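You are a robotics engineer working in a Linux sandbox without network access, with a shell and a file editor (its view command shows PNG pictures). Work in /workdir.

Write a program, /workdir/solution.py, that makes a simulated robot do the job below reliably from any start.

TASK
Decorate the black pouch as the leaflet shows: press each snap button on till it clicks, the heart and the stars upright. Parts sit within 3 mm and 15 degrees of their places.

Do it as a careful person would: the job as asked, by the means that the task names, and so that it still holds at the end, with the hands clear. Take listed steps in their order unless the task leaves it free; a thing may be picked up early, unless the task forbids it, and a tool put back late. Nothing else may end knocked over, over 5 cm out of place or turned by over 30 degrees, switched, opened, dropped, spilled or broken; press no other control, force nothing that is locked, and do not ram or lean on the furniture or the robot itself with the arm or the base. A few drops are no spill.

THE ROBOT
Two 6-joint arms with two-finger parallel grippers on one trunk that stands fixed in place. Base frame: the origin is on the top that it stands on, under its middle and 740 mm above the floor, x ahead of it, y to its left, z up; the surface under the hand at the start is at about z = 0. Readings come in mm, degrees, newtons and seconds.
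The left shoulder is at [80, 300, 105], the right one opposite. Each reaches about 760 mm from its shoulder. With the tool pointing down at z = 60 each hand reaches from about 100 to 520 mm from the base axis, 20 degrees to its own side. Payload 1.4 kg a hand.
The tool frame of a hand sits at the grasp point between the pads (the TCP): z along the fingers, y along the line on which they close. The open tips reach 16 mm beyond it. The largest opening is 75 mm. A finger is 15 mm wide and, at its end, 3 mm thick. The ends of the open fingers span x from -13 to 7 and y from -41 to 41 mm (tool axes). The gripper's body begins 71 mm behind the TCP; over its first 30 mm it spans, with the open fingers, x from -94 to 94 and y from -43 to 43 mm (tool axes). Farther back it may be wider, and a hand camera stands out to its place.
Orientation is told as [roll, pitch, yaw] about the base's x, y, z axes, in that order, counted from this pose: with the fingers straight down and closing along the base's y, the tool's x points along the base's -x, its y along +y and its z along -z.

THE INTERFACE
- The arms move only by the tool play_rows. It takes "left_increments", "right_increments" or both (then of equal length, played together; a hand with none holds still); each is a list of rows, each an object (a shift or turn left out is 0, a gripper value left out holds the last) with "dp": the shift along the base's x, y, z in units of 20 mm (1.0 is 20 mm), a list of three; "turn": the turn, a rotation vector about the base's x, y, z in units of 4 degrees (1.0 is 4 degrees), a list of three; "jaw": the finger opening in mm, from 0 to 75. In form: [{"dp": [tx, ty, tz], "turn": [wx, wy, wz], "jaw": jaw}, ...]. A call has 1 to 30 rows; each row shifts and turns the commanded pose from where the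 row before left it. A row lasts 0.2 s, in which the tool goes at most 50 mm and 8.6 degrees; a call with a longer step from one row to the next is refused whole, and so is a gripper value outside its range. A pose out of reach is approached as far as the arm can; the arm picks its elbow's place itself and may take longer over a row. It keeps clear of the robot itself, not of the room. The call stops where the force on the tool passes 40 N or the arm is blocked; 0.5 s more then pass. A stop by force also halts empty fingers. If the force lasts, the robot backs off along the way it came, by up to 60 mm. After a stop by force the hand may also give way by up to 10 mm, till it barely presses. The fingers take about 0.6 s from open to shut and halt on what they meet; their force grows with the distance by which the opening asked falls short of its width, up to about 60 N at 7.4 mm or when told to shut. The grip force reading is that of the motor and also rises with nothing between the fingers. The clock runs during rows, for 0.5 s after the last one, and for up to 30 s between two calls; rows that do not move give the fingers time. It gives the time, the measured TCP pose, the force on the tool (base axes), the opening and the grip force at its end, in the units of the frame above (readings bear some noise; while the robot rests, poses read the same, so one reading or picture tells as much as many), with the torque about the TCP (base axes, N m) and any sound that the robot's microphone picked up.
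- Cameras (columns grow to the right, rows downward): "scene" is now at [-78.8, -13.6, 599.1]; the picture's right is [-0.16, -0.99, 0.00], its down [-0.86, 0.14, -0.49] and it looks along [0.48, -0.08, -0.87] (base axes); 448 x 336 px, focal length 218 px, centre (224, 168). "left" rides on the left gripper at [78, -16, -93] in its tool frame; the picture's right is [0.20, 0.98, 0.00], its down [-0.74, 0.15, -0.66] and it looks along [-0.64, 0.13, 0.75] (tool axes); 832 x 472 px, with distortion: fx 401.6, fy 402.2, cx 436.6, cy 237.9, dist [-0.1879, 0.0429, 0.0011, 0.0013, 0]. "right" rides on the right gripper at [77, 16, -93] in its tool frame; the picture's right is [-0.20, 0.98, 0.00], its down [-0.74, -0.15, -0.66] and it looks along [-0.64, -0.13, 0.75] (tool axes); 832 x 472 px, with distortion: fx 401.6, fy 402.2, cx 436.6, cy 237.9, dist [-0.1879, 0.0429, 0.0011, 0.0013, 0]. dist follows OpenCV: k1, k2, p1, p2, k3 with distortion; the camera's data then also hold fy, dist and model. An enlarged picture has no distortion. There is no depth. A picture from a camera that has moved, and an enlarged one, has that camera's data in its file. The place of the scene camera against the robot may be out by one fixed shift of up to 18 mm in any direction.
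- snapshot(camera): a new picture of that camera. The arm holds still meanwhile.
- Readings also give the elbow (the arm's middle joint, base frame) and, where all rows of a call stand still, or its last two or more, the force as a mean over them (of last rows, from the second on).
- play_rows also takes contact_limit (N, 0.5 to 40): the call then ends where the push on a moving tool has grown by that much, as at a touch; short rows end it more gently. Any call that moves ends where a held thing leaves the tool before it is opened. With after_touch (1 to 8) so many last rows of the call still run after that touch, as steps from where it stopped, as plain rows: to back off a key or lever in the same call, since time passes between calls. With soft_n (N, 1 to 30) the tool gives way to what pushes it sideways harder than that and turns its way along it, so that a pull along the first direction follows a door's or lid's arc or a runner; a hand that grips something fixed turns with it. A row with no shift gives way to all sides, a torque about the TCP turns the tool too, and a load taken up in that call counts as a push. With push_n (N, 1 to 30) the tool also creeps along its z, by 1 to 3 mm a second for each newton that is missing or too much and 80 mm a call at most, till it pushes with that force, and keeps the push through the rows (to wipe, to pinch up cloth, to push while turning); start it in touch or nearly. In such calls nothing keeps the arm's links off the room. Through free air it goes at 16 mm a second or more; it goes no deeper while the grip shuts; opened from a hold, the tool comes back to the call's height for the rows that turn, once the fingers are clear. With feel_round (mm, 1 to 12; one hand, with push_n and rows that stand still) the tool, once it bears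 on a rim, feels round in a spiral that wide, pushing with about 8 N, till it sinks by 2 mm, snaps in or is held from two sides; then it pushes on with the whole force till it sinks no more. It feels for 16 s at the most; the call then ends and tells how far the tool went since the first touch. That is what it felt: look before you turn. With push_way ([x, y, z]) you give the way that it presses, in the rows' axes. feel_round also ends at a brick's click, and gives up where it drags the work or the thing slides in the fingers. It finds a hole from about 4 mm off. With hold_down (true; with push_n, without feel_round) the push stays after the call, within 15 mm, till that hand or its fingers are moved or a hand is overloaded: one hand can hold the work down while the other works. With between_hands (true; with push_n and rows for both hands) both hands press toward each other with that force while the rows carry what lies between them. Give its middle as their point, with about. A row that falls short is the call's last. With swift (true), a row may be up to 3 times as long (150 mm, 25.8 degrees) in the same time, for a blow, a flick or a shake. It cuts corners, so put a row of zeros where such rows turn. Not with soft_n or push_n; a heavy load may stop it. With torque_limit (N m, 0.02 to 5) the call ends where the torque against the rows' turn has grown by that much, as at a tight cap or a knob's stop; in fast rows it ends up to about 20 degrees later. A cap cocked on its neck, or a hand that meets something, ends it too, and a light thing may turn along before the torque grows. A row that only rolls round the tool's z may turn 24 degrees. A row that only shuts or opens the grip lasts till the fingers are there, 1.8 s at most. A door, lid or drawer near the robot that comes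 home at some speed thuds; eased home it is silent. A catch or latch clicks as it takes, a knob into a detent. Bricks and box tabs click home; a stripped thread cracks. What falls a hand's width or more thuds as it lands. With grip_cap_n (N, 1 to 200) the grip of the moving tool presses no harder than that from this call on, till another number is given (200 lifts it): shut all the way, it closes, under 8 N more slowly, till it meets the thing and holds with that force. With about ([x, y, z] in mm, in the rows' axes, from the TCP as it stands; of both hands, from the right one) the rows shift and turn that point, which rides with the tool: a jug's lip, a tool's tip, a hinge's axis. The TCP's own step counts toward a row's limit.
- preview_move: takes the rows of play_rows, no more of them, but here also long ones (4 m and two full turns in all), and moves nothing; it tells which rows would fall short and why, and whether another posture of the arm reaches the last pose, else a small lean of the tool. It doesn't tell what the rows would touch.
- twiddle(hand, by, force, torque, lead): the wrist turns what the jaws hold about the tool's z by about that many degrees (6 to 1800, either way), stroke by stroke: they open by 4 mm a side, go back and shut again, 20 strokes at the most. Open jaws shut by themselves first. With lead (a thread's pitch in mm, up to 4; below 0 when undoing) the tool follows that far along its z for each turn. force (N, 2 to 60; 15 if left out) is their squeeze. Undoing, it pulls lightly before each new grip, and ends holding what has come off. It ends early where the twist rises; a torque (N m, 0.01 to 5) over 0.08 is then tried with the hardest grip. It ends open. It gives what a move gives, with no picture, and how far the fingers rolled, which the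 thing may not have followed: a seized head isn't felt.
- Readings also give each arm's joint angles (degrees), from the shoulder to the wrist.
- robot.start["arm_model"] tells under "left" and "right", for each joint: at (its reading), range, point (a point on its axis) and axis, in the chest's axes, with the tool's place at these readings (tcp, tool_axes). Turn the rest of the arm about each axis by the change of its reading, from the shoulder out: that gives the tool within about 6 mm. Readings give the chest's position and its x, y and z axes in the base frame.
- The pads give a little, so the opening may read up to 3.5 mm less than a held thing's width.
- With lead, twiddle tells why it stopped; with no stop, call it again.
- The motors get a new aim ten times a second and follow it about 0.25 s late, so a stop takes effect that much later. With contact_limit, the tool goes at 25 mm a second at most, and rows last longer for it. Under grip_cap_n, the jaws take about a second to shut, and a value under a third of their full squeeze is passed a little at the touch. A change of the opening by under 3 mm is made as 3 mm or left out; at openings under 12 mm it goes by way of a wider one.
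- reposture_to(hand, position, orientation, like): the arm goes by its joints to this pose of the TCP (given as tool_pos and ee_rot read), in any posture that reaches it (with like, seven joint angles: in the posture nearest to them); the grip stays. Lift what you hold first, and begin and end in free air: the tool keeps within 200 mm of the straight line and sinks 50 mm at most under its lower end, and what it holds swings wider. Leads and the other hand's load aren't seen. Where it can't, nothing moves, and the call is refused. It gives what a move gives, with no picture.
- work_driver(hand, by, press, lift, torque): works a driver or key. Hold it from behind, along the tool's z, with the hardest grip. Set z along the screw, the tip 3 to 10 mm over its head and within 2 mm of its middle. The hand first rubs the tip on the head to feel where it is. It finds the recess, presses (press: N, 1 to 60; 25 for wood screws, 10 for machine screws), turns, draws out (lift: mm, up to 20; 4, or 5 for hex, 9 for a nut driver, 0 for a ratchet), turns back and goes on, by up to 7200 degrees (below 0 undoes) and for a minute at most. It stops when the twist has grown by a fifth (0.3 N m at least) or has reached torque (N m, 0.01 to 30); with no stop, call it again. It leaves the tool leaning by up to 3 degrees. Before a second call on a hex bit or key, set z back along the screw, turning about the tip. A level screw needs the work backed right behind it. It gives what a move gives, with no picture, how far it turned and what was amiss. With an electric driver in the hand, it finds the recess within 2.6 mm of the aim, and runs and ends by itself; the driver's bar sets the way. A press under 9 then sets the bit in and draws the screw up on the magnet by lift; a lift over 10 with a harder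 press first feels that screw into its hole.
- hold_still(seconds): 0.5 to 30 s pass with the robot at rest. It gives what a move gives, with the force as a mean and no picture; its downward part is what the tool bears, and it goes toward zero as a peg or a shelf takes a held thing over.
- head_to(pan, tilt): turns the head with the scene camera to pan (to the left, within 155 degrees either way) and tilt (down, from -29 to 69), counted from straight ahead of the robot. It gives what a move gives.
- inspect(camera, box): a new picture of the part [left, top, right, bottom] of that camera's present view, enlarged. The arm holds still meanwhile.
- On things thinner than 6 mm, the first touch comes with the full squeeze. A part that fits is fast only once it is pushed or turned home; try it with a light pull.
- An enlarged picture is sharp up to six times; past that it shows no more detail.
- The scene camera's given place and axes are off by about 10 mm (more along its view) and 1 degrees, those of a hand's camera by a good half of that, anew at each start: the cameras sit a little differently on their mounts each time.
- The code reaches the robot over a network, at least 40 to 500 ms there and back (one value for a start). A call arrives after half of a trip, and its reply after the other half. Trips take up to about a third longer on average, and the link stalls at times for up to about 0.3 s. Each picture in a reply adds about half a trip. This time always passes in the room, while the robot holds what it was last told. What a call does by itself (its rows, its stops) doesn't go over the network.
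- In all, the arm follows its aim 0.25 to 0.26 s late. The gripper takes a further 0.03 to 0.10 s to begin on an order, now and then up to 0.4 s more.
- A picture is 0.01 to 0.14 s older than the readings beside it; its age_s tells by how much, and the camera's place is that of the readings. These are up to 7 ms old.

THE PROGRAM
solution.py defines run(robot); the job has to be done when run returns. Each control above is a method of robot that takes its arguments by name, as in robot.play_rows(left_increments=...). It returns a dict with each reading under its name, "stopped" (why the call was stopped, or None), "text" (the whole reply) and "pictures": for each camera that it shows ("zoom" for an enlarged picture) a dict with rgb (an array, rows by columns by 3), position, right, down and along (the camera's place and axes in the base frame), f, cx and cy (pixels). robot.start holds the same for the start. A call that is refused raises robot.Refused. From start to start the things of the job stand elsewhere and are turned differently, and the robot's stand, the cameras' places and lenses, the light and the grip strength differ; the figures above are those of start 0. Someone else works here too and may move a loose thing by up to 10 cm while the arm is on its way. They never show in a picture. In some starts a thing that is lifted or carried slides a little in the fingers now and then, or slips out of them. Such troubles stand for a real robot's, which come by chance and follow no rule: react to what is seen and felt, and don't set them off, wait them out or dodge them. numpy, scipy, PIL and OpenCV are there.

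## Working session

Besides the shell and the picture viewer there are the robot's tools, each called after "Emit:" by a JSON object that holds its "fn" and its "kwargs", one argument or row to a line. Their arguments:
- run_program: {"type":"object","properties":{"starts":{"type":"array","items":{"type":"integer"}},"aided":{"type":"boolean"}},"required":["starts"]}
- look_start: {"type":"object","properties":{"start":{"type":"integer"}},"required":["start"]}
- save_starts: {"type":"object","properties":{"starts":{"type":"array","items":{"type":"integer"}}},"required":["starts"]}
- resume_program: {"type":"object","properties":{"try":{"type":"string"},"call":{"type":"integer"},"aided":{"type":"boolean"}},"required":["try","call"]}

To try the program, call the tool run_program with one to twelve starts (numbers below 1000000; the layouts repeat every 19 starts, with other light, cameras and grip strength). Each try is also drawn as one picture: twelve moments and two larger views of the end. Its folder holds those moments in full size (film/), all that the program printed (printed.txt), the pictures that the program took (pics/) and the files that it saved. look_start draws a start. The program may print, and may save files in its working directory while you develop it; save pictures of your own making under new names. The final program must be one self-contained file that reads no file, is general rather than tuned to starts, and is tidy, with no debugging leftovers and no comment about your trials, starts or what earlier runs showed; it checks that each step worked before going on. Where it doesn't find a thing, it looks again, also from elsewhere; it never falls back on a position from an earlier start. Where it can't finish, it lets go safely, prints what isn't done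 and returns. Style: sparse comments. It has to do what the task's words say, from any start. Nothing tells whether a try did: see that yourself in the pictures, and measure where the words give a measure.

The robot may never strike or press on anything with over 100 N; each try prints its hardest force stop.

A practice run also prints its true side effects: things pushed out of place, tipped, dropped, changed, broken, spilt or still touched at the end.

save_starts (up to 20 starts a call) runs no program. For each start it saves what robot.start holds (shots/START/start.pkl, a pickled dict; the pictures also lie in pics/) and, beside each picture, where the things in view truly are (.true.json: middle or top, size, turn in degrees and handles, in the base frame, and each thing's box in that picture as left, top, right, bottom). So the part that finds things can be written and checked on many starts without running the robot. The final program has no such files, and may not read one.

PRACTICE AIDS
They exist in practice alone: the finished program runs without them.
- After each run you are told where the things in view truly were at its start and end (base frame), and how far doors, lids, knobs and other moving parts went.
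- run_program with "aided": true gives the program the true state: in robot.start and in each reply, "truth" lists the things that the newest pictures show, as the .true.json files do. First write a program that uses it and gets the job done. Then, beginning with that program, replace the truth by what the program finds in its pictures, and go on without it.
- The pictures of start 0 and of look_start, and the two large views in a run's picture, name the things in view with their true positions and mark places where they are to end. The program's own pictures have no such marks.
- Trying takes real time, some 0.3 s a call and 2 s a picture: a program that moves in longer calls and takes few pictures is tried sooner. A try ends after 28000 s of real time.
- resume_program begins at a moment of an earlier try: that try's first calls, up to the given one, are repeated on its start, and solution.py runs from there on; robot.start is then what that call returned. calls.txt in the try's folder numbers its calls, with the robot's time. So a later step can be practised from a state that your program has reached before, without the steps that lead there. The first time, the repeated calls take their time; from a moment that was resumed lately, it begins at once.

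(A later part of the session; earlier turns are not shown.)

```bash
cd /workdir && sed -n 340,660p src/i_job.py
```

```text
        if len(best) == 1:
            raise Setback(f"no hand can get at the {kind} button")
        note('grasp', kind=kind, cost=best[0], h=best[1].hand, grasp=best[2], button=button)
        return best[1:]

    def relay_price(self):
        return 22.0 + 15 * self.relays

    def refit(self, arm, kind, held, spread, search):
        """Measure a button anew, from its pose in the tool's frame; None if it isn't there."""
        tool = inv(arm.eye)
        view = arm.zoom(apply(tool @ held, SHAPES[kind].middle), 19 + search)
        image, fits = chroma_map(view, kind), []
        for wider in (1, 2):
            pose, share = fit_button(view, image, SHAPES[kind], tool @ held, np.array(spread) * wider, (tool, arm.gap()),
                                     (2.5,) * wider + (2, 1.5, 1, 0.6, 0.5), search * wider)
            pose, share = fit_button(view, image, SHAPES[kind], pose, spread, (tool, arm.gap()), (1, 0.6, 0.5), 0.4)
            fits.append((share, pose))
            if share > 0.82:
                break
        share, pose = max(fits, key=lambda fit: fit[0])
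        note('fit', h=arm.hand, kind=kind, pose=pose, prior=tool @ held, q=share, fingers=(tool, arm.gap()), cam=arm.camera(), spread=spread, search=search)
        if share < 0.62:
            return None
        return arm.eye @ (stud_side(view, pose) if kind == "star" else pose)

    def check_hold(self, arm, kind):
        """Measure how the held button sits in the fingers now."""
        arm.held = self.refit(arm, kind, arm.held, (3, 3, 3, 8, 8, 8), 4)
        if arm.held is None:
            raise Setback(f"the {kind} button has slipped")

    def take(self, arm, kind, button, grasp, width):
        self.tried.append(button @ grasp)
        arm.travel(button @ grasp @ frame(None, (0, 0, -22)), jaw=width + OPENING)
        for back, search in ((19, 7), (0, 3), (0, 3), (0, 3)):
            if back == 0:
                arm.glide(button @ grasp @ frame(None, (0, 0, -2.5)))
            arm.reach(button @ grasp @ frame(None, (0, 0, -back)), 2.0 if back else 0.9)
            held = self.refit(arm, kind, inv(arm.pose()) @ button, (4, 4, 4, 1.5, 1.5, 4), search)
            if held is None or norm(turn_of(inv(button) @ arm.pose() @ held)) > 25:
                raise Setback(f"the {kind} button doesn't lie as it did")
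            button = arm.pose() @ held
            miss = (held @ grasp)[:3, 3]
            if (np.abs(miss) < (2.0, 2.5, 1.4)).all():
                break
        else:
            raise Setback(f"the fingers don't get round the {kind} button")
        arm.trim(miss[1])
        held, arm.width = inv(arm.pose()) @ button, width
        arm.jaw(0)
        note('shut', miss=miss, gap=arm.gap(), held=held)
        if not width - 4.5 < arm.gap() < width + 2.5:
            arm.let_go()
            raise Setback(f"the fingers didn't shut on the {kind} button")
        self.forget(kind, button[:3, 3], 50)
        self.forget(None, button[:3, 3], 18)
        arm.held = held
        arm.glide(shifted(arm.pose(), 14 * UP))
        self.check_hold(arm, kind)

    def fetch(self, step):
        """Find a step's button and pick it up. Gives the arm that holds it."""
        kind = STEPS[step][0]
        arm, button = self.locate(kind)
        for _ in range(3):
            taker, grasp, width = self.choose_grasp(step, button)
            if taker is arm:
                self.take(arm, kind, button, grasp, width)
                return arm
            arm, button = taker, self.examine(taker, kind, apply(button, SHAPES[kind].middle))
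            if button is None:
                break
        raise Setback(f"the {kind} button isn't where it was")

    # ---- putting it down

    def bare_spots(self, arm):
        """Places on the mat near an arm that have room round them."""
        room = self.room
        return [spot for spot in room.cells[::7, ::7].reshape(-1, 3) if room.at(room.open, spot) > 40
                and norm(spot - foot(arm.hand)) < 520 and room.at(room.table, spot) and room.open_table(spot)
                and all(norm((lead.place - spot)[:2]) > 50 for lead in self.leads if lead.likeness > 0.5)
                and beyond_pouch(self.pouch, spot) > 40]

    def put_away(self, arm, kind):
        """Put down what the fingers hold, however it sits in them."""
        choices = []
        for spot in self.bare_spots(arm):
            pose = frame(rz(heading(spot - foot(arm.hand))) @ DOWN, spot + (TIP + 20) * UP)
            choices.append((arm.strain(pose) + norm(spot - arm.pose()[:3, 3]) / 100 - min(self.room.at(self.room.open, spot), 80) / 20, pose))
        cost, pose = min(choices, key=lambda choice: choice[0], default=(BARRED, None))
        if cost > BARRED / 2:
            raise Setback(f"there is no room to put the {kind} button down")
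        arm.travel(pose)
        arm.glide(pose)
        arm.push(2, 10)
        self.expect(kind, pose[:3, 3])
        arm.let_go()

    def set_down(self, arm, step):
        """Put the held button on the bare mat, as upright as may be, where it is handier."""
        kind, held, width = STEPS[step][0], arm.held, arm.width
        lean = angle(held[:3, 2], -UP)
        spots = self.bare_spots(arm)
        finishers = []
        for other in self.arms:
            for price, grasp, wide, name in grasps(kind, resting(kind, rx(-HEART_LEAN * (kind == "heart")), np.zeros(3)), 0):
                if name[1] in (-18, 0, 18) and all(name != f[4] or other is not f[1] for f in finishers):
                    finishers.append((price + best_seat(other, step, inv(grasp), wide, self.pouch, self.seated)[0], other, grasp, wide, name))
        _, other, grasp, wide, _ = min(finishers, key=lambda finisher: finisher[0])
        spots.sort(key=lambda spot: max(abs(norm(spot - foot(a.hand)) - 300) for a in (arm, other)) - 0.7 * min(self.room.at(self.room.open, spot), 110))
        period = SHAPES[kind].period or 18
        best = (3 * BARRED,)
        for spot in spots[:14]:
            after = [other.strain(tool, wide + OPENING) + abs(other.joints(tool)[5]) / 50 if other.joints(tool) is not None else BARRED
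                     for tool in (resting(kind, rz(spin), spot) @ grasp for spin in SPINS)]
            for slant in {min(lean, most) for most in (25, 33, 41)}:
                for spin in SPINS:
                    rot = rz(spin) @ DOWN @ align(turn(unit(np.cross(-UP, held[:3, 2])) * slant) @ -UP, -UP)
                    button = resting(kind, rot @ held[:3, :3], spot)
                    tool = button @ inv(held)
                    cost = arm.strain(tool, width + 7) + 0.5 * (lean - slant)
                    if cost < min(best[0], BARRED):
                        turned = round(heading(button[:3, 0]) / 18)
                        cost += arm.strain(arm.raised(tool), width) + abs(arm.joints(tool)[5]) / 80 - 0.05 * min(self.room.at(self.room.open, spot), 90)
                        cost += min(after[(turned + k) % len(SPINS)] for k in range(0, len(SPINS), period // 18)) / (1 if lean < 60 else 20)
                        best = min(best, (cost, button), key=lambda choice: choice[0])
        self.relays += 1
        if best[0] >= 2 * BARRED:
            return self.put_away(arm, kind)
        tool, spot = best[1] @ inv(held), apply(best[1], SHAPES[kind].middle)
        note('relay', kind=kind, h=arm.hand, button=best[1], cost=best[0], lean=lean)
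        arm.travel(tool)
        self.check_hold(arm, kind)
        tool = resting(kind, (tool @ arm.held)[:3, :3], spot) @ inv(arm.held)
        arm.glide(shifted(tool, 9 * UP))
        arm.push(2, 8)
        self.expect(kind, spot)
        arm.let_go()

    # ---- pressing it on

    def seat_for(self, arm, step):
        """The best seat for the held button, or None if it had better be taken anew."""
        low = apply(inv(arm.held), fingertips(arm.gap()))[:, 2].min()
        if angle(arm.held[:3, 2], -UP) > 36 or low < 0:
            return None
        cost, seat = best_seat(arm, step, arm.held, arm.width, self.pouch, self.seated)
        return seat if cost < min(self.relay_price() + 5, BARRED) else None

    def hover(self, arm, step, seat):
        """Bring the held button over its socket and measure both. Gives the seat, or None as seat_for does."""
        for _ in range(5):
            if seat is None:
                seat = self.seat_for(arm, step)
                if seat is None:
                    return None
                arm.travel(self.pouch @ seat @ inv(arm.held))
            base = self.pouch @ seat @ inv(arm.held)
            arm.creep(base, 19, 1.5, 3)
            if not self.see_pouch(arm):
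                self.regain_pouch(arm)
                seat = None
                continue
            self.check_hold(arm, STEPS[step][0])
            goal = self.pouch @ seat @ inv(arm.held)
            off, turned = norm((goal - base)[:3, 3]), norm(turn_of(goal @ inv(base)))
            if off > 25 or turned > 12 or arm.strain(goal, arm.gap()) >= BARRED or self.seat_for(arm, step) is None:
                seat = None
            elif off < 8 and turned < 6:
                return seat
        raise Setback(f"the {STEPS[step][0]} button doesn't come to rest over its socket")

    def push_in(self, arm, step, base, spin, forces):
        """Lower the stud on to the socket and push till it snaps; the hand ends unloaded."""
        snaps = self.link.snaps
        try:
            arm.creep(base, 2.5, 0.4)
            arm.trim((inv(arm.pose()) @ shifted(base, 2.5 * UP))[1, 3])
            note('aimed', miss=inv(base) @ arm.pose())
            for force in forces:
                if self.link.snaps == snaps:
                    arm.push(force, 8)
                    note('push', force=force, text=self.link.state['text'], z=(arm.pose() - base)[2, 3], F=arm.reading('wrist_force'))
            arm.push(1, 10)
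        finally:
            self.pouch_key += 1
            if self.link.snaps > snaps:
                self.seated[step] = spin

    def press(self, arm, step):
        """Press the held button on. False if it has to be taken anew."""
        seat, deeper = None, 0.0
        for attempt, aside in enumerate(((0, 0), (0, 0), (0, 0), (0, 1.5), (0, -1.5))):
            seat = self.hover(arm, step, seat)
            if seat is None:
                return False
            sight = unit((arm.held - arm.eye)[:3, 3])
            stud = shifted(arm.held, deeper * sight + (*aside, 0))
            note('attempt', deeper=deeper)
            self.push_in(arm, step, self.pouch @ seat @ inv(stud), heading(seat[:3, 0]), (14, 24 if attempt < 2 else 30))
            if step in self.seated:
                note('snapped', step=step, held=arm.held, eye=arm.eye, spin=self.seated[step])
                return True
            # The stud rests on the socket's top, which tells how far from the camera it truly is.
            found = self.find_pouch(arm, arm.look(), self.seated, self.pouch[:2, 3])
            held = self.refit(arm, STEPS[step][0], arm.held, (3, 3, 3, 8, 8, 8), 4)
            if found and held is not None:
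                tool, arm.held = found[0] @ inv(arm.eye), held
                deeper = np.clip((SOCKET_TOP - (tool @ held)[2, 3]) / (tool[:3, :3] @ sight)[2], -6, 6)
                note('touch', stud=inv(seat) @ tool @ shifted(held, deeper * sight), deeper=deeper)
            arm.glide(shifted(arm.pose(), 12 * UP))
        return False

    def confirm(self, arm, step):
        """See that a button that snapped has stayed on, in its place and upright."""
        kind, view = STEPS[step][0], self.see_pouch(arm)
        seat = self.pouch @ seated_pose(step, self.seated[step])
        button = self.refit(arm, kind, inv(arm.pose()) @ seat, (1.5, 1.5, 1.5, 2, 2, 8), 3) if view else None
        note('confirm', step=step, kind=kind, seat=seat, button=None if button is None else arm.pose() @ button, cam=inv(self.pouch) @ arm.camera())
        if button is not None:
            off = inv(seat) @ arm.pose() @ button
            self.seated[step] += heading(off[:3, 0]) * (SHAPES[kind] is not ROUND)
            if norm(off[:2, 3]) < 3 and abs(wrap(self.seated[step], SHAPES[kind].period or 1)) < 15:
                return
        elif view:
            others = {other: spin for other, spin in self.seated.items() if other != step}
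            found = self.find_pouch(arm, view, others, self.pouch[:2, 3])
            if found and found[1][step] > 0.75:
                self.seated = others
                self.expect(kind, seat[:3, 3])
                raise Setback(f"the {kind} button didn't stay on")
        self.doubts.append(step)

    # ---- the whole

    def holder(self):
        return next((arm for arm in self.arms if arm.width), None)

    def do_step(self, step):
        while step not in self.seated:
            if self.relays > 7:
                raise Setback(f"the {STEPS[step][0]} button doesn't go on")
            arm = self.holder() or self.fetch(step)
            self.use(arm)
            if arm.held is None:
                self.put_away(arm, STEPS[step][0])
            elif not self.press(arm, step):
                self.set_down(arm, step)
        if self.holder():
            self.holder().let_go()
        self.confirm(self.active, step)

    def recover(self, step):
        """Get the working hand clear after a setback, and see whether it still holds its button."""
        arm = self.active
        if arm is None:
            return
        if arm.width and step in self.seated:
            arm.push(1, 10)
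            return arm.let_go()
        if arm.width:
            arm.jaw(0)
            if arm.gap() < 5:
                self.expect(STEPS[step][0], arm.pose()[:3, 3])
                arm.held = arm.width = None
        if arm.pose()[2, 3] < 45:
            arm.back_off()
        arm.rise()

    def insist(self, action, step):
        """Do something, trying again after setbacks."""
        for _ in range(12):
            try:
                return action()
            except TROUBLES as trouble:
                reason = trouble
                note('setback', text=traceback.format_exc() if not isinstance(trouble, Setback) else str(trouble), step=step)
            with suppress(*TROUBLES):
                self.recover(step)
        raise Setback(reason)

    def decorate(self):
        self.insist(self.begin, 0)
        for step in range(len(STEPS)):
            self.relays, self.tried = 0, []
            self.insist(lambda: self.do_step(step), step)

    def finish(self):
        """Leave nothing in the hands, park them and say what isn't done."""
        left = [step for step in range(len(STEPS)) if step not in self.seated]
        step = left[0] if left else len(STEPS) - 1
        with suppress(Setback):
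            self.insist(lambda: self.holder() and self.put_away(self.holder(), STEPS[step][0]), step)
        if all(arm.home is not None for arm in self.arms):
            with suppress(Setback):
                self.insist(lambda: self.use(None), step)
        for step in left:
            print(f"Not done: the {STEPS[step][0]} button is not on.")
        for step in self.doubts:
            print(f"The {STEPS[step][0]} button snapped in, but no picture confirmed its place and turn.")
        if not left:
            print("All ten buttons snapped in.")


def run(robot):
    job = Job(robot)
    try:
        job.decorate()
    except Setback as setback:
        print(f"Stopped: {setback}.")
    job.finish()
```

```bash
cd /workdir && ls runs | tail -40 && cat dev/cl.py dev/rep.py dev/sum.py && python dev/cl.py runs/022_start16 255 285
```

```text
011_start5
012_start5
013_start5
014_start5
015_start9
016_start5
017_start0
017_start11
017_start17
017_start7
018_start0
019_start0
019_start11
019_start9
020_start5
020_start9
021_start1
021_start10
021_start17
021_start2
021_start3
021_start4
021_start6
021_start7
022_start12
022_start13
022_start14
022_start15
022_start16
022_start18
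022_start19
022_start24
022_start30
022_start6
022_start7
022_start8
023_start16
024_start16
025_start16
026_start16
exec(open('dev/lib.py').read())
a,b=int(sys.argv[2]),int(sys.argv[3])
f=lambda x,d=1:np.array2string(np.round(np.asarray(x,float),d),separator=' ',max_line_width=300,formatter={'float_kind':lambda v:'%g'%(v+0)})
for n,name,k,r,pic in calls(sys.argv[1]):
    if a<=n<=b and name=='play_rows' and 'refused' not in r:
        h='left' if 'left_increments' in k else 'right'; rows=k[h+'_increments']
        print(n,h[0],len(rows),'d',f(sum(np.array(x.get('dp',[0,0,0])) for x in rows)*20),'pos',f(r[h+'_tool_pos']),f(r[h+'_ee_rot'],0),'F',f(r[h+'_wrist_force'],0),'g',r[h+'_finger_gap'],{a:b for a,b in k.items() if 'incr' not in a} or '',(r['stopped'] or '')[:60],r.get('heard') or '', 'SHORT' if 'out of reach' in r['text'] else '')
    elif a<=n<=b and not name.startswith('note'): print(n,name,r.get('refused',''))
exec(open('dev/lib.py').read())
L=pickle.load(open(sys.argv[1]+'/log.pkl','rb')); a,b=(int(sys.argv[2]),int(sys.argv[3])) if len(sys.argv)>2 else (0,9999); n=0; only=sys.argv[4].split(',') if len(sys.argv)>4 else None
f=lambda x,d=1:np.array2string(np.round(np.asarray(x,float),d),separator=' ',max_line_width=300,formatter={'float_kind':lambda v:'%g'%(v+0)})
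truth=[]
for name,k,r in L[1:]:
    if not name.startswith('note'):
        n+=1; truth=r.get('truth') or truth
        if a<=n<=b and (r.get('stopped') or 'out of reach' in r.get('text','')): print(n,'STOP',r['stopped'])
        continue
    t=name[5:]
    if not a<=n<=b or (only and t not in only): continue
    if t=='fingers': print(n,t,k['h'],round(k['share'],2))
    elif t=='pouch': print(n,t,k['h'][0],round(k['q'],1),f(twist(k['cam']@inv(k['pose']))))
    elif t=='measure': print(n,t,k['h'][0],k['kind'],round(k['q'],2),k['pose'] is not None and (f((k['cam']@k['pose'])[:3,3]),round(lean_of(k['cam']@k['pose']))))
    elif t=='grasp': print(n,t,k['h'][0],round(k['cost'],1),'tilt',round(angle(k['grasp'][:3,2],-UP)),'q',f(joints_for(k['h'],k['button']@k['grasp']),0))
    elif t=='fit': print(n,t,round(k['q'],2),'d',f((inv(k['fingers'][0])@k['pose']-inv(k['fingers'][0])@k['prior'])[:3,3]),f(turn_of(inv(k['fingers'][0])@k['pose']@inv(k['prior'])@k['fingers'][0])),'at',f(apply(inv(k['fingers'][0])@k['pose'],(0,0,7.5))),'gap',k['fingers'][1])
    elif t=='shut': print(n,t,f(k['miss']),k['gap'])
    elif t=='aimed': print(n,t,f(k['miss'][:3,3],2))
    elif t=='attempt': print(n,t,round(k['deeper'],1))
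    elif t=='push': print(n,t,k['force'],round(k['z'],1),f(k['F'],0),'SNAP' if 'snap' in k['text'] else '')
    elif t=='touch': print(n,t,f(twist(k['stud'])),round(k['deeper'],1))
    elif t=='relay': print(n,t,k['kind'],k['h'][0],'cost',round(k['cost'],1),'lean',round(k['lean']),'->',round(lean_of(k['button'])),f(k['button'][:3,3],0))
    elif t=='setback': print(n,t,k['step'],k['text'][-200:])
    elif t=='snapped': print(n,t,k['step'])
    elif t=='confirm': print(n,t,k['kind'],k['button'] is not None and f(twist(inv(k['seat'])@k['button'])))
    elif t=='seat': print(n,t,{a:(round(b,1) if isinstance(b,float) else b) for a,b in k.items()})
exec(open('dev/lib.py').read())
f=lambda x,d=1:np.array2string(np.round(np.asarray(x,float),d),separator=' ',max_line_width=300,formatter={'float_kind':lambda v:'%g'%(v+0)})
for run in sys.argv[1:]:
    print(run,end=''); line=''
    for n,name,k,r,pic in calls(run):
        if name=='note:grasp': line+=' [%d %s %s c%.0f]'%(n,k['kind'][:3],k['h'][0],k['cost']) if k['cost']>12 else ' [%s%s]'%(k['kind'][:3],k['h'][0].upper())
        if name=='note:attempt' and k['deeper']: line+=' d%.1f'%k['deeper']
        if name=='note:push': line+=' %.1f%s'%(k['z'],'S' if 'snap' in k['text'] else '')
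        if name=='note:relay': line+=' RELAY'
        if name=='note:measure' and k['q']<.8: line+=' m%.2f'%k['q']
        if name=='note:fit' and k['q']<.75: line+=' f%d:%.2f'%(n,k['q'])
        if name=='note:pouch' and k['q']<5: line+=' p%d:%.1f'%(n,k['q'])
        if name=='note:setback': line+=' !!%d %s!!'%(n,k['text'][-45:])
        if name=='note:confirm':
            o=None if k['button'] is None else twist(inv(k['seat'])@k['button'])
            if o is None or norm(o[:2])>1.5: line+=' CONF'+('None' if o is None else f(o))
    print(line)
255 l 1 d [0.1 0.1 0] pos [70.2 118.7 22.7] [-3 0 -54] F [0 0 0] g 32.9    
256 l 1 d [0.1 0.1 0] pos [70.3 118.8 22.7] [-3 0 -55] F [0 0 0] g 32.9    
257 l 2 d [0 0 0] pos [70.3 118.8 22.7] [-3 0 -55] F [0 1 0] g 18.5    
258 l 3 d [0 0.2 14.1] pos [70.9 120.4 33.9] [-3 0 -55] F [0 0 -1] g 18.5    
259 inspect 
260 l 6 d [-0.1 0.5 33.8] pos [71.1 120.2 66.4] [-3 0 -55] F [1 0 -1] g 18.5    
261 l 14 d [217.5 -186 2.3] pos [287.6 -67.6 73] [-4 0 -1] F [-2 2 -1] g 18.5    
262 l 6 d [1.1 1.7 -11.6] pos [289.5 -64.8 59.8] [-4 1 0] F [0 -1 1] g 18.5    
263 snapshot 
264 inspect 
265 l 6 d [-2 -2.6 -15.8] pos [286.2 -67 44.6] [-4 0 -2] F [0 -1 0] g 18.5    
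266 l 7 d [1.3 -0.4 -0.6] pos [288.2 -68.6 46.4] [-4 0 -2] F [0 1 0] g 18.5    
267 l 7 d [-0.5 0.9 -1.7] pos [287.6 -67.6 45.6] [-4 0 -2] F [-1 -1 0] g 18.5    
268 l 1 d [0 0.3 0] pos [287.6 -67.5 45.5] [-4 0 -2] F [0 0 1] g 18.5    
269 l 1 d [0 0.3 0] pos [287.9 -66.2 44.1] [-3 1 -2] F [-2 1 0] g 18.5    
270 l 1 d [0 -0.3 0] pos [288.2 -66.6 43.4] [-4 0 -2] F [0 -1 0] g 18.5    
271 l 1 d [0 -0.3 0] pos [288.7 -67.1 42.9] [-4 0 -2] F [2 -2 0] g 18.5    
272 l 8 d [0 0 0] pos [287.4 -67.5 38] [-4 0 -2] F [3 -2 10] g 18.5 {'push_n': 14, 'push_way': [0, 0, -1]}   
273 l 8 d [0 0 0] pos [287.3 -67.4 36.5] [-6 0 -2] F [2 0 19] g 18.5 {'push_n': 24, 'push_way': [0, 0, -1]}   
274 l 10 d [0 0 0] pos [287.6 -67.3 37.6] [-6 0 -2] F [-2 5 7] g 18.5 {'push_n': 1, 'push_way': [0, 0, -1]}   
275 snapshot 
276 inspect 
277 l 2 d [-0.1 0.1 12] pos [288.1 -67 37.2] [-5 1 -2] F [-2 3 3] g 18.5   snap 
278 l 11 d [0.2 -0.1 22] pos [288.1 -61.7 45.2] [-1 1 -1] F [-1 2 -1] g 18.5    
279 l 10 d [0.2 -5.4 14] pos [286.8 -67.2 56] [-3 2 -2] F [1 0 -1] g 18.5    
280 l 7 d [1 0.1 2.2] pos [289.4 -66.4 57.6] [-4 1 -2] F [3 -4 -1] g 18.5    
281 snapshot 
282 inspect 
283 l 7 d [0.6 0.2 20.9] pos [289.7 -67.2 74.1] [-3 2 -2] F [4 -5 -1] g 18.5    
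284 l 6 d [0.3 1 4.4] pos [289.2 -66.3 80.3] [-3 2 -2] F [6 -8 -1] g 18.5    
285 snapshot 
```

```bash
cd /workdir && cat src/a_geom.py | sed -n 1,140p && cat src/c_finger.py
```

```text
"""Press the ten snap buttons on to the pouch, in the leaflet's order."""
from collections import namedtuple
from contextlib import suppress

import cv2
import numpy as np
from scipy import ndimage
from scipy.optimize import least_squares
from scipy.spatial.transform import Rotation

UP = np.array([0.0, 0.0, 1.0])
SIDE = {"left": 1, "right": -1}


# ---------------------------------------------------------------- poses (4 x 4, mm and degrees)

def frame(rot=None, pos=(0, 0, 0)):
    pose = np.eye(4)
    if rot is not None:
        pose[:3, :3] = rot
    pose[:3, 3] = pos
    return pose


def turn(vector):
    return Rotation.from_rotvec(np.asarray(vector, float), degrees=True).as_matrix()


def turn_of(rot):
    return Rotation.from_matrix(rot[:3, :3]).as_rotvec(degrees=True)


def rx(a):
    c, s = np.cos(np.radians(a)), np.sin(np.radians(a))
    return np.array([[1, 0, 0], [0, c, -s], [0, s, c]])


def ry(a):
    c, s = np.cos(np.radians(a)), np.sin(np.radians(a))
    return np.array([[c, 0, s], [0, 1, 0], [-s, 0, c]])


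def rz(a):
    c, s = np.cos(np.radians(a)), np.sin(np.radians(a))
    return np.array([[c, -s, 0], [s, c, 0], [0, 0, 1]])


def inv(pose):
    return frame(pose[:3, :3].T, -pose[:3, :3].T @ pose[:3, 3])


def apply(pose, points):
    return np.asarray(points, float) @ pose[:3, :3].T + pose[:3, 3]


def nudge(x):
    return frame(turn(x[3:6]), x[:3])


def twist(pose):
    return np.r_[pose[:3, 3], turn_of(pose)]


def shifted(pose, by):
    return frame(pose[:3, :3], pose[:3, 3] + by)


def wrap(a, period=360.0):
    return (a + period / 2) % period - period / 2


def heading(v):
    return np.degrees(np.arctan2(v[1], v[0]))


def norm(v):
    return np.linalg.norm(v, axis=-1)


def unit(v):
    return v / np.maximum(norm(v), 1e-9)[..., None]


def angle(a, b):
    return np.degrees(np.arccos(np.clip(unit(a) @ unit(b), -1, 1)))


def align(a, b):
    """The shortest turn that takes direction a to b."""
    return turn(unit(np.cross(a, b)) * angle(a, b))


def circle(n):
    a = np.arange(n) * 2 * np.pi / n
    return np.c_[np.cos(a), np.sin(a), np.zeros(n)]


# ---------------------------------------------------------------- arm kinematics

DOWN = np.diag([-1.0, 1.0, -1.0])
UPPER, FORE, BEND, WRIST = 264.0, 252.3, 13.77, 74.0
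TCP = np.array([44.0, 0.0, 166.3])


def foot(hand):
    return np.array([60.0, 300.0 * SIDE[hand], 0.0])


def links(hand, q):
    """Shoulder, elbow, wrist, hand root and tool pose; q is azimuth, three pitches, sway and roll."""
    plane = rz(q[0])
    shoulder = foot(hand) + plane @ [20.0, 0, 105.0]
    elbow = shoulder + UPPER * plane @ ry(q[1])[:, 2]
    wrist = elbow + FORE * plane @ ry(q[1] + q[2] - BEND)[:, 2]
    root = wrist + WRIST * plane @ ry(q[1] + q[2] + q[3])[:, 2]
    rot = plane @ ry(q[1] + q[2] + q[3] - 180) @ rx(q[4]) @ rz(q[5]) @ DOWN
    return shoulder, elbow, wrist, root, frame(rot, root + rot @ TCP)


def tool_at(hand, q):
    return links(hand, q)[4]


def joints_for(hand, pose):
    """Joint angles for a tool pose, or None beyond the arm's length."""
    root = pose[:3, 3] - pose[:3, :3] @ TCP - foot(hand)
    azimuth = heading(root)
    m = rz(-azimuth) @ pose[:3, :3] @ DOWN
    pitch = np.degrees(np.arctan2(m[0, 2], m[2, 2]))
    sway = np.degrees(np.arcsin(np.clip(-m[1, 2], -1, 1)))
    roll = np.degrees(np.arctan2(m[1, 0], m[1, 1]))
    out, _, high = rz(-azimuth) @ root + WRIST * ry(pitch)[:, 2] - [20.0, 0, 105.0]
    span = np.hypot(out, high)
    if not 60 < span < UPPER + FORE - 2:
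        return None
    inner = np.degrees(np.arccos((UPPER ** 2 + span ** 2 - FORE ** 2) / (2 * UPPER * span)))
    fold = np.degrees(np.arccos((span ** 2 - UPPER ** 2 - FORE ** 2) / (2 * UPPER * FORE)))
    shoulder, elbow = np.degrees(np.arctan2(out, high)) - inner, fold + BEND
    return np.array([azimuth, shoulder, elbow, pitch + 180 - shoulder - elbow, sway, roll])


# ---------------------------------------------------------------- the fingers (x, outward from the pad, z in the tool's frame)

TIP = 16.0
FINGER_END = np.array([(7, 0, 15.05), (7, 2.86, 15.9), (-3.8, 0, 15.05), (-3.8, 2.86, 15.9),
                       (7, 0, 0), (7, 5.6, 0), (-17.6, 0, 0), (-17.6, 5.6, 0)])
FINGER_ROOT = np.array([(7.5, 0, -9), (7.5, 8, -9), (8, 0, -45), (8, 28, -45), (-40, 0, -20), (-40, 12, -20)], float)


def finger(corners, gap, side):
    return (corners + [0, gap / 2, 0]) * [1, side, 1]


def hull_of(pixels):
    return cv2.convexHull(pixels.astype(np.float32), returnPoints=False)[:, 0]


def finger_outline(view, tool, gap, sides=(-1, 1)):
    points, normals = [], []
    for side in sides:
        corners = finger(FINGER_END, gap, side)
        pixels = view.project(apply(tool, corners))
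        hull = hull_of(pixels)
        for a, b in zip(hull, np.roll(hull, -1)):
            if max(corners[a, 2], corners[b, 2]) > 1:
                t = np.linspace(0.25, 0.75, 5) if abs(corners[a, 1] - corners[b, 1]) > 1 > abs(
                    corners[a, 2] - corners[b, 2]) else np.linspace(0.1, 0.9, 14)
                way = unit(pixels[b] - pixels[a])
                out = np.array([way[1], -way[0]])
                points.append(corners[a] + t[:, None] * (corners[b] - corners[a]))
                normals.append(np.tile(out * np.sign(out @ (pixels[a] - pixels.mean(0))), (len(t), 1)))
    return np.concatenate(points), np.concatenate(normals)


def behind_fingers(view, tool, gap, pixels, margin):
    """At which pixels a finger may hide, within margin (pixels), what lies between the pads."""
    covered = np.zeros(len(pixels), bool)
    for side in (-1, 1):
        if side * inv(tool)[1, 3] < gap / 2 - 4:
            continue
        corners = view.project(apply(tool, finger(np.r_[FINGER_END, FINGER_ROOT], gap, side)))
        hull = corners[hull_of(corners)]
        way = unit(np.roll(hull, -1, 0) - hull)
        out = np.c_[way[:, 1], -way[:, 0]]
        out *= np.sign(((hull - hull.mean(0)) * out).sum(1))[:, None]
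        covered |= (((pixels[:, None] - hull) * out).sum(2) < margin).all(1)
    return covered


def fit_fingers(view, tool, gap):
    """The tool's true pose in its camera's frame, from the fingertips against something light."""
    dark = -view.grey / np.percentile(view.grey, 70)
    scale = view.f[0] / norm(tool[:3, 3])
    shifts = grid((0, 0), (20, 20), 0.4, 0)[..., :2].reshape(-1, 1, 2) * scale
    tips, seen = [], []
    for side in (-1, 1):
        points, normals = finger_outline(view, tool, gap, [side])
        pixels = view.project(apply(tool, points)) + shifts
        step = view.sample(dark, pixels - 0.6 * scale * normals) - view.sample(dark, pixels + 0.6 * scale * normals)
        end = points[:, 2] > 15
        step = np.clip(step, -0.4, 0.4)
        tips.append(finger(FINGER_END[0], gap, side))
        seen.append(view.project(apply(tool, tips[-1])) + shifts[(step.mean(1) + step[:, end].mean(1)).argmax(), 0])
    spread = [12, 12, 12, 0.6, 0.6, 0.6]
    x = settle(lambda x: (view.project(apply(tool @ nudge(x), tips)) - seen).ravel() / scale, np.zeros(6), spread, 0.5, 8)
    return fit_outline(view, dark, tool @ nudge(x), lambda pose: finger_outline(view, pose, gap),
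                       (1.5, 1.0, 0.7), spread, 0.08, tool)
```

```bash
cd /workdir && python dev/rep.py runs/022_start16 258 290; python dev/sum.py runs/022_start* | cut -c1-1200
```

```text
259 fit 0.94 d [0.2 0.3 0.4] [-1.5 0.2 0] at [1.1 0.1 11.5] gap 18.5
263 pouch l 11.2 [296 -140.7 -0.2 -0.9 0.5 -90.8]
264 fit 0.99 d [0.3 0 0.2] [0.2 1.5 0] at [1.2 0.1 11.7] gap 18.5
264 attempt 0.0
271 aimed [-1.17 0.26 -1.39]
272 push 14 -3.6 [3 -2 10] 
273 push 24 -5.2 [2 0 19] 
275 pouch l 10.0 [296.4 -140.7 -2.3 -0.2 0.5 -90.4]
276 fit 1.0 d [0.5 -0.2 -1.3] [0.2 -0.9 0] at [1.8 -0.1 10.4] gap 18.5
276 touch [-1.1 0.5 0 -2.3 1.5 -0.2] -1.4
281 pouch l 9.6 [298 -139.9 19.1 -0.8 0.9 -90.4]
282 fit 1.0 d [0.2 -0.1 -0.4] [0.3 -0.3 0] at [2 -0.2 10] gap 18.5
285 pouch l 0.5 [356.4 -110.9 12 3.2 0.7 -115.8]
287 pouch l 0.2 [193.4 -279.5 1 0.2 0.5 25.5]
289 pouch l 0.2 [417.9 -190 9.6 1.1 -1.2 87]
runs/022_start12 [heaR] -5.0S [staL] [74 sta l c19] -4.7S m0.43 m0.43 m0.45 m0.42 [staL] !!143 the left hand has met something!! [staL] -4.6S [redL] -4.6S [oraR] -4.6S [yelL] -2.4S [greL] -4.9S [326 tea l c14] -4.5S [bluL] -2.4S [purL] -5.2S
runs/022_start13 [heaR] -5.0S [staR] -4.3S m0.47 [staR] -4.6S [redR] -4.3S [oraR] -5.5S [yelR] -5.1S [greR] -4.9S [teaR] -5.2S [bluR] -3.3S [purR] -4.7S
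runs/022_start14 m0.00 m0.00 [heaR] -4.1S [staR] -4.9S m0.46 [staR] -4.4S [redR] -4.5S [oraR] -3.9 -5.0 d-3.7 -1.8S [yelR] -4.4S [greR] -4.8S [teaR] -3.5S [bluR] -3.4S [purR] -3.9S
runs/022_start15 [heaR] -4.9S m0.47 m0.49 m0.43 m0.41 [staL] -3.5S [114 sta l c40] !!126 the fingers didn't shut on the star button!! !!131 no hand can get at the star button!! !!134 no hand can get at the star button!! !!137 no hand can get at the star button!! !!140 no hand can get at the star button!! !!143 no hand can get at the star button!! m0.80 !!146 no hand can get at the star button!! !!149 no hand can get at the star button!! !!152 no hand can get at the star button!! !!155 no hand can get at the star button!! !!158 no hand can get at the star button!! !!161 no hand can get at the star button!!
runs/022_start16 [heaR] -4.0S [staR] -4.0S [staR] !!118 the fingers didn't shut on the star button!! [123 sta l c14] [staL] !!156 the fingers didn't shut on the star button!! [160 sta l c29] !!186 the fingers don't get round the star button!! [192 sta r c42] [198 sta l c62] [204 sta r c42] !!210 the star button isn't where it was!! [213 sta r c42] -3.4S [redL] -3.6 -5.2 p285:0.5 p287:0.2 p289:0.2 !!297 the pouch isn't to be seen!! p302:0.5 p304:0.4 p306:0.2 !!314 the pouch isn't to be seen!! p320:0.6 p322:0.6 p324:0.3 !!332 the pouch isn't to be seen!! p338:0.8 p340:0.5 p342:0.0 !!350 the pouch isn't to be seen!! p356:0.2 p358:0.3 p360:0.2 !!368 the pouch isn't to be seen!! p373:0.4 p375:0.4 p377:0.1 !!385 the pouch isn't to be seen!! p391:0.2 p393:0.2 p395:0.7 !!403 the pouch isn't to be seen!! p410:0.4 p412:0.4 p414:0.2 !!422 the pouch isn't to be seen!! p428:0.3 p430:0.1 p432:0.2 !!440 the pouch isn't to be seen!! p447:0.6 p449:0.6 p451:0.2 !!459 the pouch isn't to be seen!! p464:0.6 p466:0.1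 p468:0.2 !!476 the pouch isn't to be seen!! p482:0.2 p484:0.5 p486:0.4 !!494 the pouch isn't to be seen!!
runs/022_start18 [heaR] -3.7S m0.44 m0.45 [staR] -3.6S [staR] -3.9S [redR] -1.9S [oraR] -3.2S [yelR] -3.7S [287 gre r c14] -3.6S [teaR] -2.3 -2.3 d0.5 -4.6S [bluR] -2.3S [purR] [purR] -4.1S
runs/022_start19 [heaR] -5.1S [staR] -4.2S [staR] -4.1S [redR] -5.2S [oraR] -3.9S [yelR] [yelR] -4.7S [greR] -5.4S [teaR] -5.6S [bluR] -2.9S [330 pur l c22] RELAY [purR] [purR] -5.3S
runs/022_start24 [26 hea r c28] RELAY [heaL] [heaL] -3.9S [staL] -4.2S [staR] -4.6S [redR] -4.9S [oraR] -4.5S [yelL] -4.7S [greL] -3.6S [teaR] [teaR] -4.8S [bluR] -4.4S [purL] -3.6S
runs/022_start30 [heaL] -3.7S [staL] -4.2S m0.48 [staL] -4.8S [133 red l c15] -4.9S [oraL] -4.5S [yelL] -2.8S [greL] [greL] -3.5S [teaL] -5.6S [bluL] -5.1S [purL] -4.9S
runs/022_start6 [36 hea r c27] -4.3 -10.3 RELAY [heaL] [heaL] -4.0S [staL] -3.9S [staL] -4.3S !!192 no hand can get at the red button!! !!195 no hand can get at the red button!! !!198 no hand can get at the red button!! !!201 no hand can get at the red button!! !!204 no hand can get at the red button!! !!207 no hand can get at the red button!! !!210 no hand can get at the red button!! !!213 no hand can get at the red button!! !!216 no hand can get at the red button!! !!219 no hand can get at the red button!! !!222 no hand can get at the red button!! !!225 no hand can get at the red button!!
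runs/022_start7 [35 hea r c26] RELAY [heaL] [heaL] RELAY [heaL] -4.2S m0.43 m0.78 [134 sta l c48] RELAY [staL] -3.8S [staL] -4.2S [redL] -4.1S [oraL] -4.2S [yelL] -3.9S [greR] -4.5S [teaL] -5.1S [bluR] -3.7S [purL] -4.3S
runs/022_start8 [heaL] -3.9S [staR] -4.5S m0.48 [staR] -4.2S [redL] -4.5S [oraR] RELAY [oraL] [oraL] -4.8S [yelL] -4.6S [greR] -6.1S [teaL] -4.3S [bluL] -4.2S [purR] !!412 the right arm fell short of a pose!! [purR] !!420 the right arm fell short of a pose!! [purR] !!428 the right arm fell short of a pose!! [purR] !!436 the right arm fell short of a pose!! [purR] !!444 the right arm fell short of a pose!! [purR] !!452 the right arm fell short of a pose!! [purR] !!460 the right arm fell short of a pose!! [purR] !!468 the right arm fell short of a pose!! [purR] !!476 the right arm fell short of a pose!! [purR] !!484 the right arm fell short of a pose!! [purR] !!492 the right arm fell short of a pose!! [purR] !!500 the right arm fell short of a pose!!
```

```bash
cd /workdir && sed -n 1,135p src/d_button.py; cat dev/t36.py; cat dev/x1.py
```

```text
# ---------------------------------------------------------------- the buttons (origin at the stud's end, z through the face, y upright)

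STUD, HEART_LEAN = 3.0, 18.0
MAT = np.array([0.82, 0.94, 1.0])
COLOURS = {"red": (352, 20, 0.45), "orange": (26, 15, 0.45), "yellow": (47, 14, 0.45), "green": (108, 34, 0.4),
           "teal": (176, 20, 0.52), "blue": (216, 22, 0.55), "purple": (263, 28, 0.36),
           "heart": (332, 20, 0.24), "star": (44, 26, 0.14)}


def hue_map(view, balance):
    hsv = cv2.cvtColor(view.rgb * balance.astype(np.float32), cv2.COLOR_RGB2HSV)
    return hsv[..., 0], hsv[..., 1] * hsv[..., 2] / (hsv[..., 2] + 25), hsv[..., 2]


def colour_map(hues, kind, strict=False):
    """The pixels that have a button's colour; strict leaves out the pale ones, such as wood."""
    hue, width, least = COLOURS[kind]
    return (np.abs(wrap(hues[0] - hue)) < width) & (hues[1] > max(least, 0.42 * strict))


def chroma_map(view, kind):
    """How far each pixel leans toward a button's hue; unlike colour_map it keeps edges in their place."""
    way = np.cos(np.radians(COLOURS[kind][0] - np.array([0, 120, 240])))
    return cv2.GaussianBlur(view.rgb @ way.astype(np.float32), (0, 0), 0.8)


def mat_balance(view, camera, places):
    """Colour gains that take out a camera's cast, going by places where there is mostly mat."""
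    pixels = view.project(apply(inv(camera), places))
    colours = view.sample(view.rgb, pixels[None])[0][view.shows(pixels)] + 6
    if len(colours) < 50:
        return np.ones(3)
    colours = colours[colours.sum(1) > 0.6 * np.percentile(colours.sum(1), 90)]
    blue = np.log(colours[:, 2] / colours[:, 0])
    gain = MAT / np.median(colours[np.abs(blue - np.percentile(blue, 70, method="nearest")) < 0.04], 0)
    return gain / gain.mean()


def tints(view, balance):
    """How much bluer and greener than the mat each pixel is, and its brightness, as logarithms."""
    r, g, b = np.log((cv2.GaussianBlur(view.rgb, (0, 0), 0.7) + 6) * balance / MAT).transpose(2, 0, 1)
    return b - r, g - (r + b) / 2, (r + g + b) / 3


def mat_map(tint):
    tinted = (np.abs(tint[0] - 0.02) < 0.085) & (np.abs(tint[1]) < 0.04)
    return tinted & (tint[2] > np.percentile(tint[2][tinted], 75) - 0.9) if tinted.any() else tinted


def rings(outline, levels):
    return np.array([outline * [scale, scale, 0] + [0, 0, z] for scale, z in levels])


def ring_axes(ring):
    along = unit(np.roll(ring, -1, 0) - np.roll(ring, 1, 0))
    return along, np.cross(along, UP)


def stack_outline(view, pose, stack):
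    """The silhouette of like rings, one over the other."""
    along, out = ring_axes(stack[0])
    normals = picture_normals(view, pose, stack[len(stack) // 2], along, out)
    level = (view.project(apply(pose, stack)) * normals).sum(-1).argmax(0)
    return stack[level, np.arange(len(level))], normals


class Shape:
    """layers holds (rings, coloured) from the stud up."""

    def __init__(self, layers, period, rim):
        self.layers, self.period = layers, period
        stud = rings(circle(8), [(2.8, 0)])[0]
        self.hull = np.concatenate([stud, *rings(rim, [(1, STUD)]), *(s.reshape(-1, 3) for s, _ in layers)])
        self.middle = np.array([0, 0, 8.0])

    def draw(self, view, pose, low, scale, size):
        canvas = np.zeros((size, size), np.uint8)
        for stack, coloured in self.layers[::1 if inv(pose)[2, 3] > 8 else -1]:
            pixels = np.clip((view.project(apply(pose, stack)) - low) * scale * 16, -3e4, 3e4).astype(np.int32)
            if self.period == 0:
                cv2.fillConvexPoly(canvas, cv2.convexHull(pixels.reshape(-1, 2)), coloured, shift=4)
                continue
            for t in np.linspace(0, 1, 9):
                cv2.fillPoly(canvas, [(pixels[0] * (1 - t) + pixels[-1] * t).astype(np.int32)], coloured, shift=4)
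        return canvas

    def outline(self, view, pose):
        stack, eye = self.layers[-1][0], inv(pose)[:3, 3]
        points, normals = stack_outline(view, pose, stack)
        if self.period:
            keep = self.smooth
            if self is STAR:
                # Gold seen at a grazing angle mirrors the dark.
                facing = (ring_axes(stack[0])[1] * unit(eye - points)).sum(1)
                keep = keep & ((facing < 0) | (facing > 0.3))
            points, normals = points[keep], normals[keep]
            if self is STAR and abs(unit(eye - self.middle)[2]) < 0.5:
                ridges = rings(stack[0, ::16], [(0.97, z) for z in np.linspace(5, 12, 8)]).reshape(-1, 3)
                points, normals = np.r_[points, ridges], np.r_[normals, picture_normals(view, pose, ridges, UP, ridges * [1, 1, 0])]
            scale = 3 * pose[2, 3] / view.f[0]
            low = view.project(apply(pose, self.middle)) - 72 / scale
            beside = (view.project(apply(pose, points)) - low) * scale + 2.5 * normals
            keep = view.sample(self.draw(view, pose, low, scale, 144), beside[None])[0] == 0
            return points[keep], normals[keep]
        if eye[2] < 0.2 * norm(eye):
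            points, normals = points[:0], normals[:0]
        for ring, way in zip(self.layers[1][0], (-1, 1)):
            along, out = ring_axes(ring)
            near = (out * unit(eye - ring)).sum(1) > 0.2
            if near.any():
                points = np.r_[points, ring[near]]
                normals = np.r_[normals, picture_normals(view, pose, ring[near], along[near], way * UP)]
        return points, normals


def round_shape(band=(5.35, 10.35), dome=(8.92, 11.45, 4.47)):
    radius, centre, height = dome
    cap = [(radius * np.cos(a), centre + height * np.sin(a)) for a in np.linspace(0.135, 1.35, 10)]
    ring = circle(64)
    return Shape([(rings(ring, [(10, STUD), (10, band[0])]), 0), (rings(ring, [(10.05, band[0]), (10.05, band[1])]), 1),
                  (rings(ring, [(10, band[1]), (10, centre)]), 0), (rings(ring, cap), 1)], 0, ring * 10)


def star_shape(outer=14.15, inner=6.8, levels=((1, 3.95), (1, 12.05), (0.96, 13.2))):
    corners = circle(10) @ rz(90).T * np.tile([outer, inner], 5)[:, None]
    t = np.arange(8)[:, None] / 8
    ring = np.concatenate([a + t * (b - a) for a, b in zip(corners, np.roll(corners, -1, 0))])
    shape = Shape([(rings(ring, levels), 1)], 72, ring)
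    shape.smooth = np.arange(80) % 8 > 0
    return shape


def heart_ring(width, height, lift):
    t = np.linspace(0, 2 * np.pi, 2000)
exec(open('dev/lib.py').read())
R={}
for run in sorted(glob.glob('runs/02[1-9]*')):
    cur=None
    for n,name,k,r,pic in calls(run):
        if name=='note:grasp': g=k
        if name=='note:shut':
            kind=g['kind'] if g['kind'] in('star','heart') else 'round'; H=k['held']
            mid=min((apply(H,m) for s,m,w in holds(g['kind']) if abs((H[:3,:3]@rz(s)[:,1])[1])>.95),key=lambda p:abs(p[1]),default=np.zeros(3))
            up=H[:3,2]; cur=[run[6:8]+'s'+run[14:],n,round(np.degrees(np.arctan2(-up[0],-up[2]))),round(lean_of(g['button'])),mid.round(1).tolist(),k['gap']]; R.setdefault(kind,[]).append(cur)
        if name=='note:fit' and cur and len(cur)==6 and n<cur[1]+3:
            d=inv(k['fingers'][0])@k['pose']@inv(k['prior'])@k['fingers'][0]; cur.append(turn_of(d).round().astype(int).tolist())
for kind,rows in R.items():
    print(kind,len(rows))
    for r in sorted(rows,key=lambda r:r[4][2]):
        if r[4][2]>13.2 or abs(r[2])>14 or len(r)<7 or norm(np.array(r[6]))>5: print('  ',*r)
def run(robot):
    st=robot.start
    def read(r): return frame(Rotation.from_euler('xyz',r['right_ee_rot'],degrees=True).as_matrix()@DOWN,r['right_tool_pos'])
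    def go(a,b): return robot.play_rows(right_increments=[{"dp":((b[:3,3]-a[:3,3])/20).tolist(),"turn":(turn_of(b@inv(a))/4).tolist()}])
    ims=[]
    def pic(t):
        p=robot.inspect(camera="right",box=[340,150,530,258])["pictures"]["zoom"]; im=np.ascontiguousarray(np.asarray(p["rgb"])[...,::-1]).astype(np.uint8)
        cv2.putText(im,t,(5,25),0,.9,(0,0,255),2); ims.append(cv2.resize(im,(624,354)))
    P0=read(st); goal=P0@frame(None,SHIFT); r=st
    for k in range(8):
        P=read(r); miss=(inv(P)@goal)[:3,3]
        if (np.abs(miss)<(1,.2,.8)).all(): break
        r=go(P,goal)
    print(k,(inv(P0)@read(r))[:3,3].round(2),r['right_wrist_force']); pic('aimed')
    r=robot.play_rows(right_increments=[{"jaw":0},{}]); print(r["right_finger_gap"],(inv(P0)@read(r))[:3,3].round(2)); pic("gap %.1f"%r["right_finger_gap"])
    cv2.imwrite("seq.png",np.hstack(ims))
```

```bash
cd /workdir && python dev/t36.py runs/021_start* runs/022_start* 2>&1 | cut -c1-200 | head -90
```

```text
Traceback (most recent call last):
  File "/workdir/dev/t36.py", line 5, in <module>
    for n,name,k,r,pic in calls(run):
                          ~~~~~^^^^^
  File "<string>", line 31, in calls
FileNotFoundError: [Errno 2] No such file or directory: 'runs/023_start16/log.pkl'
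```

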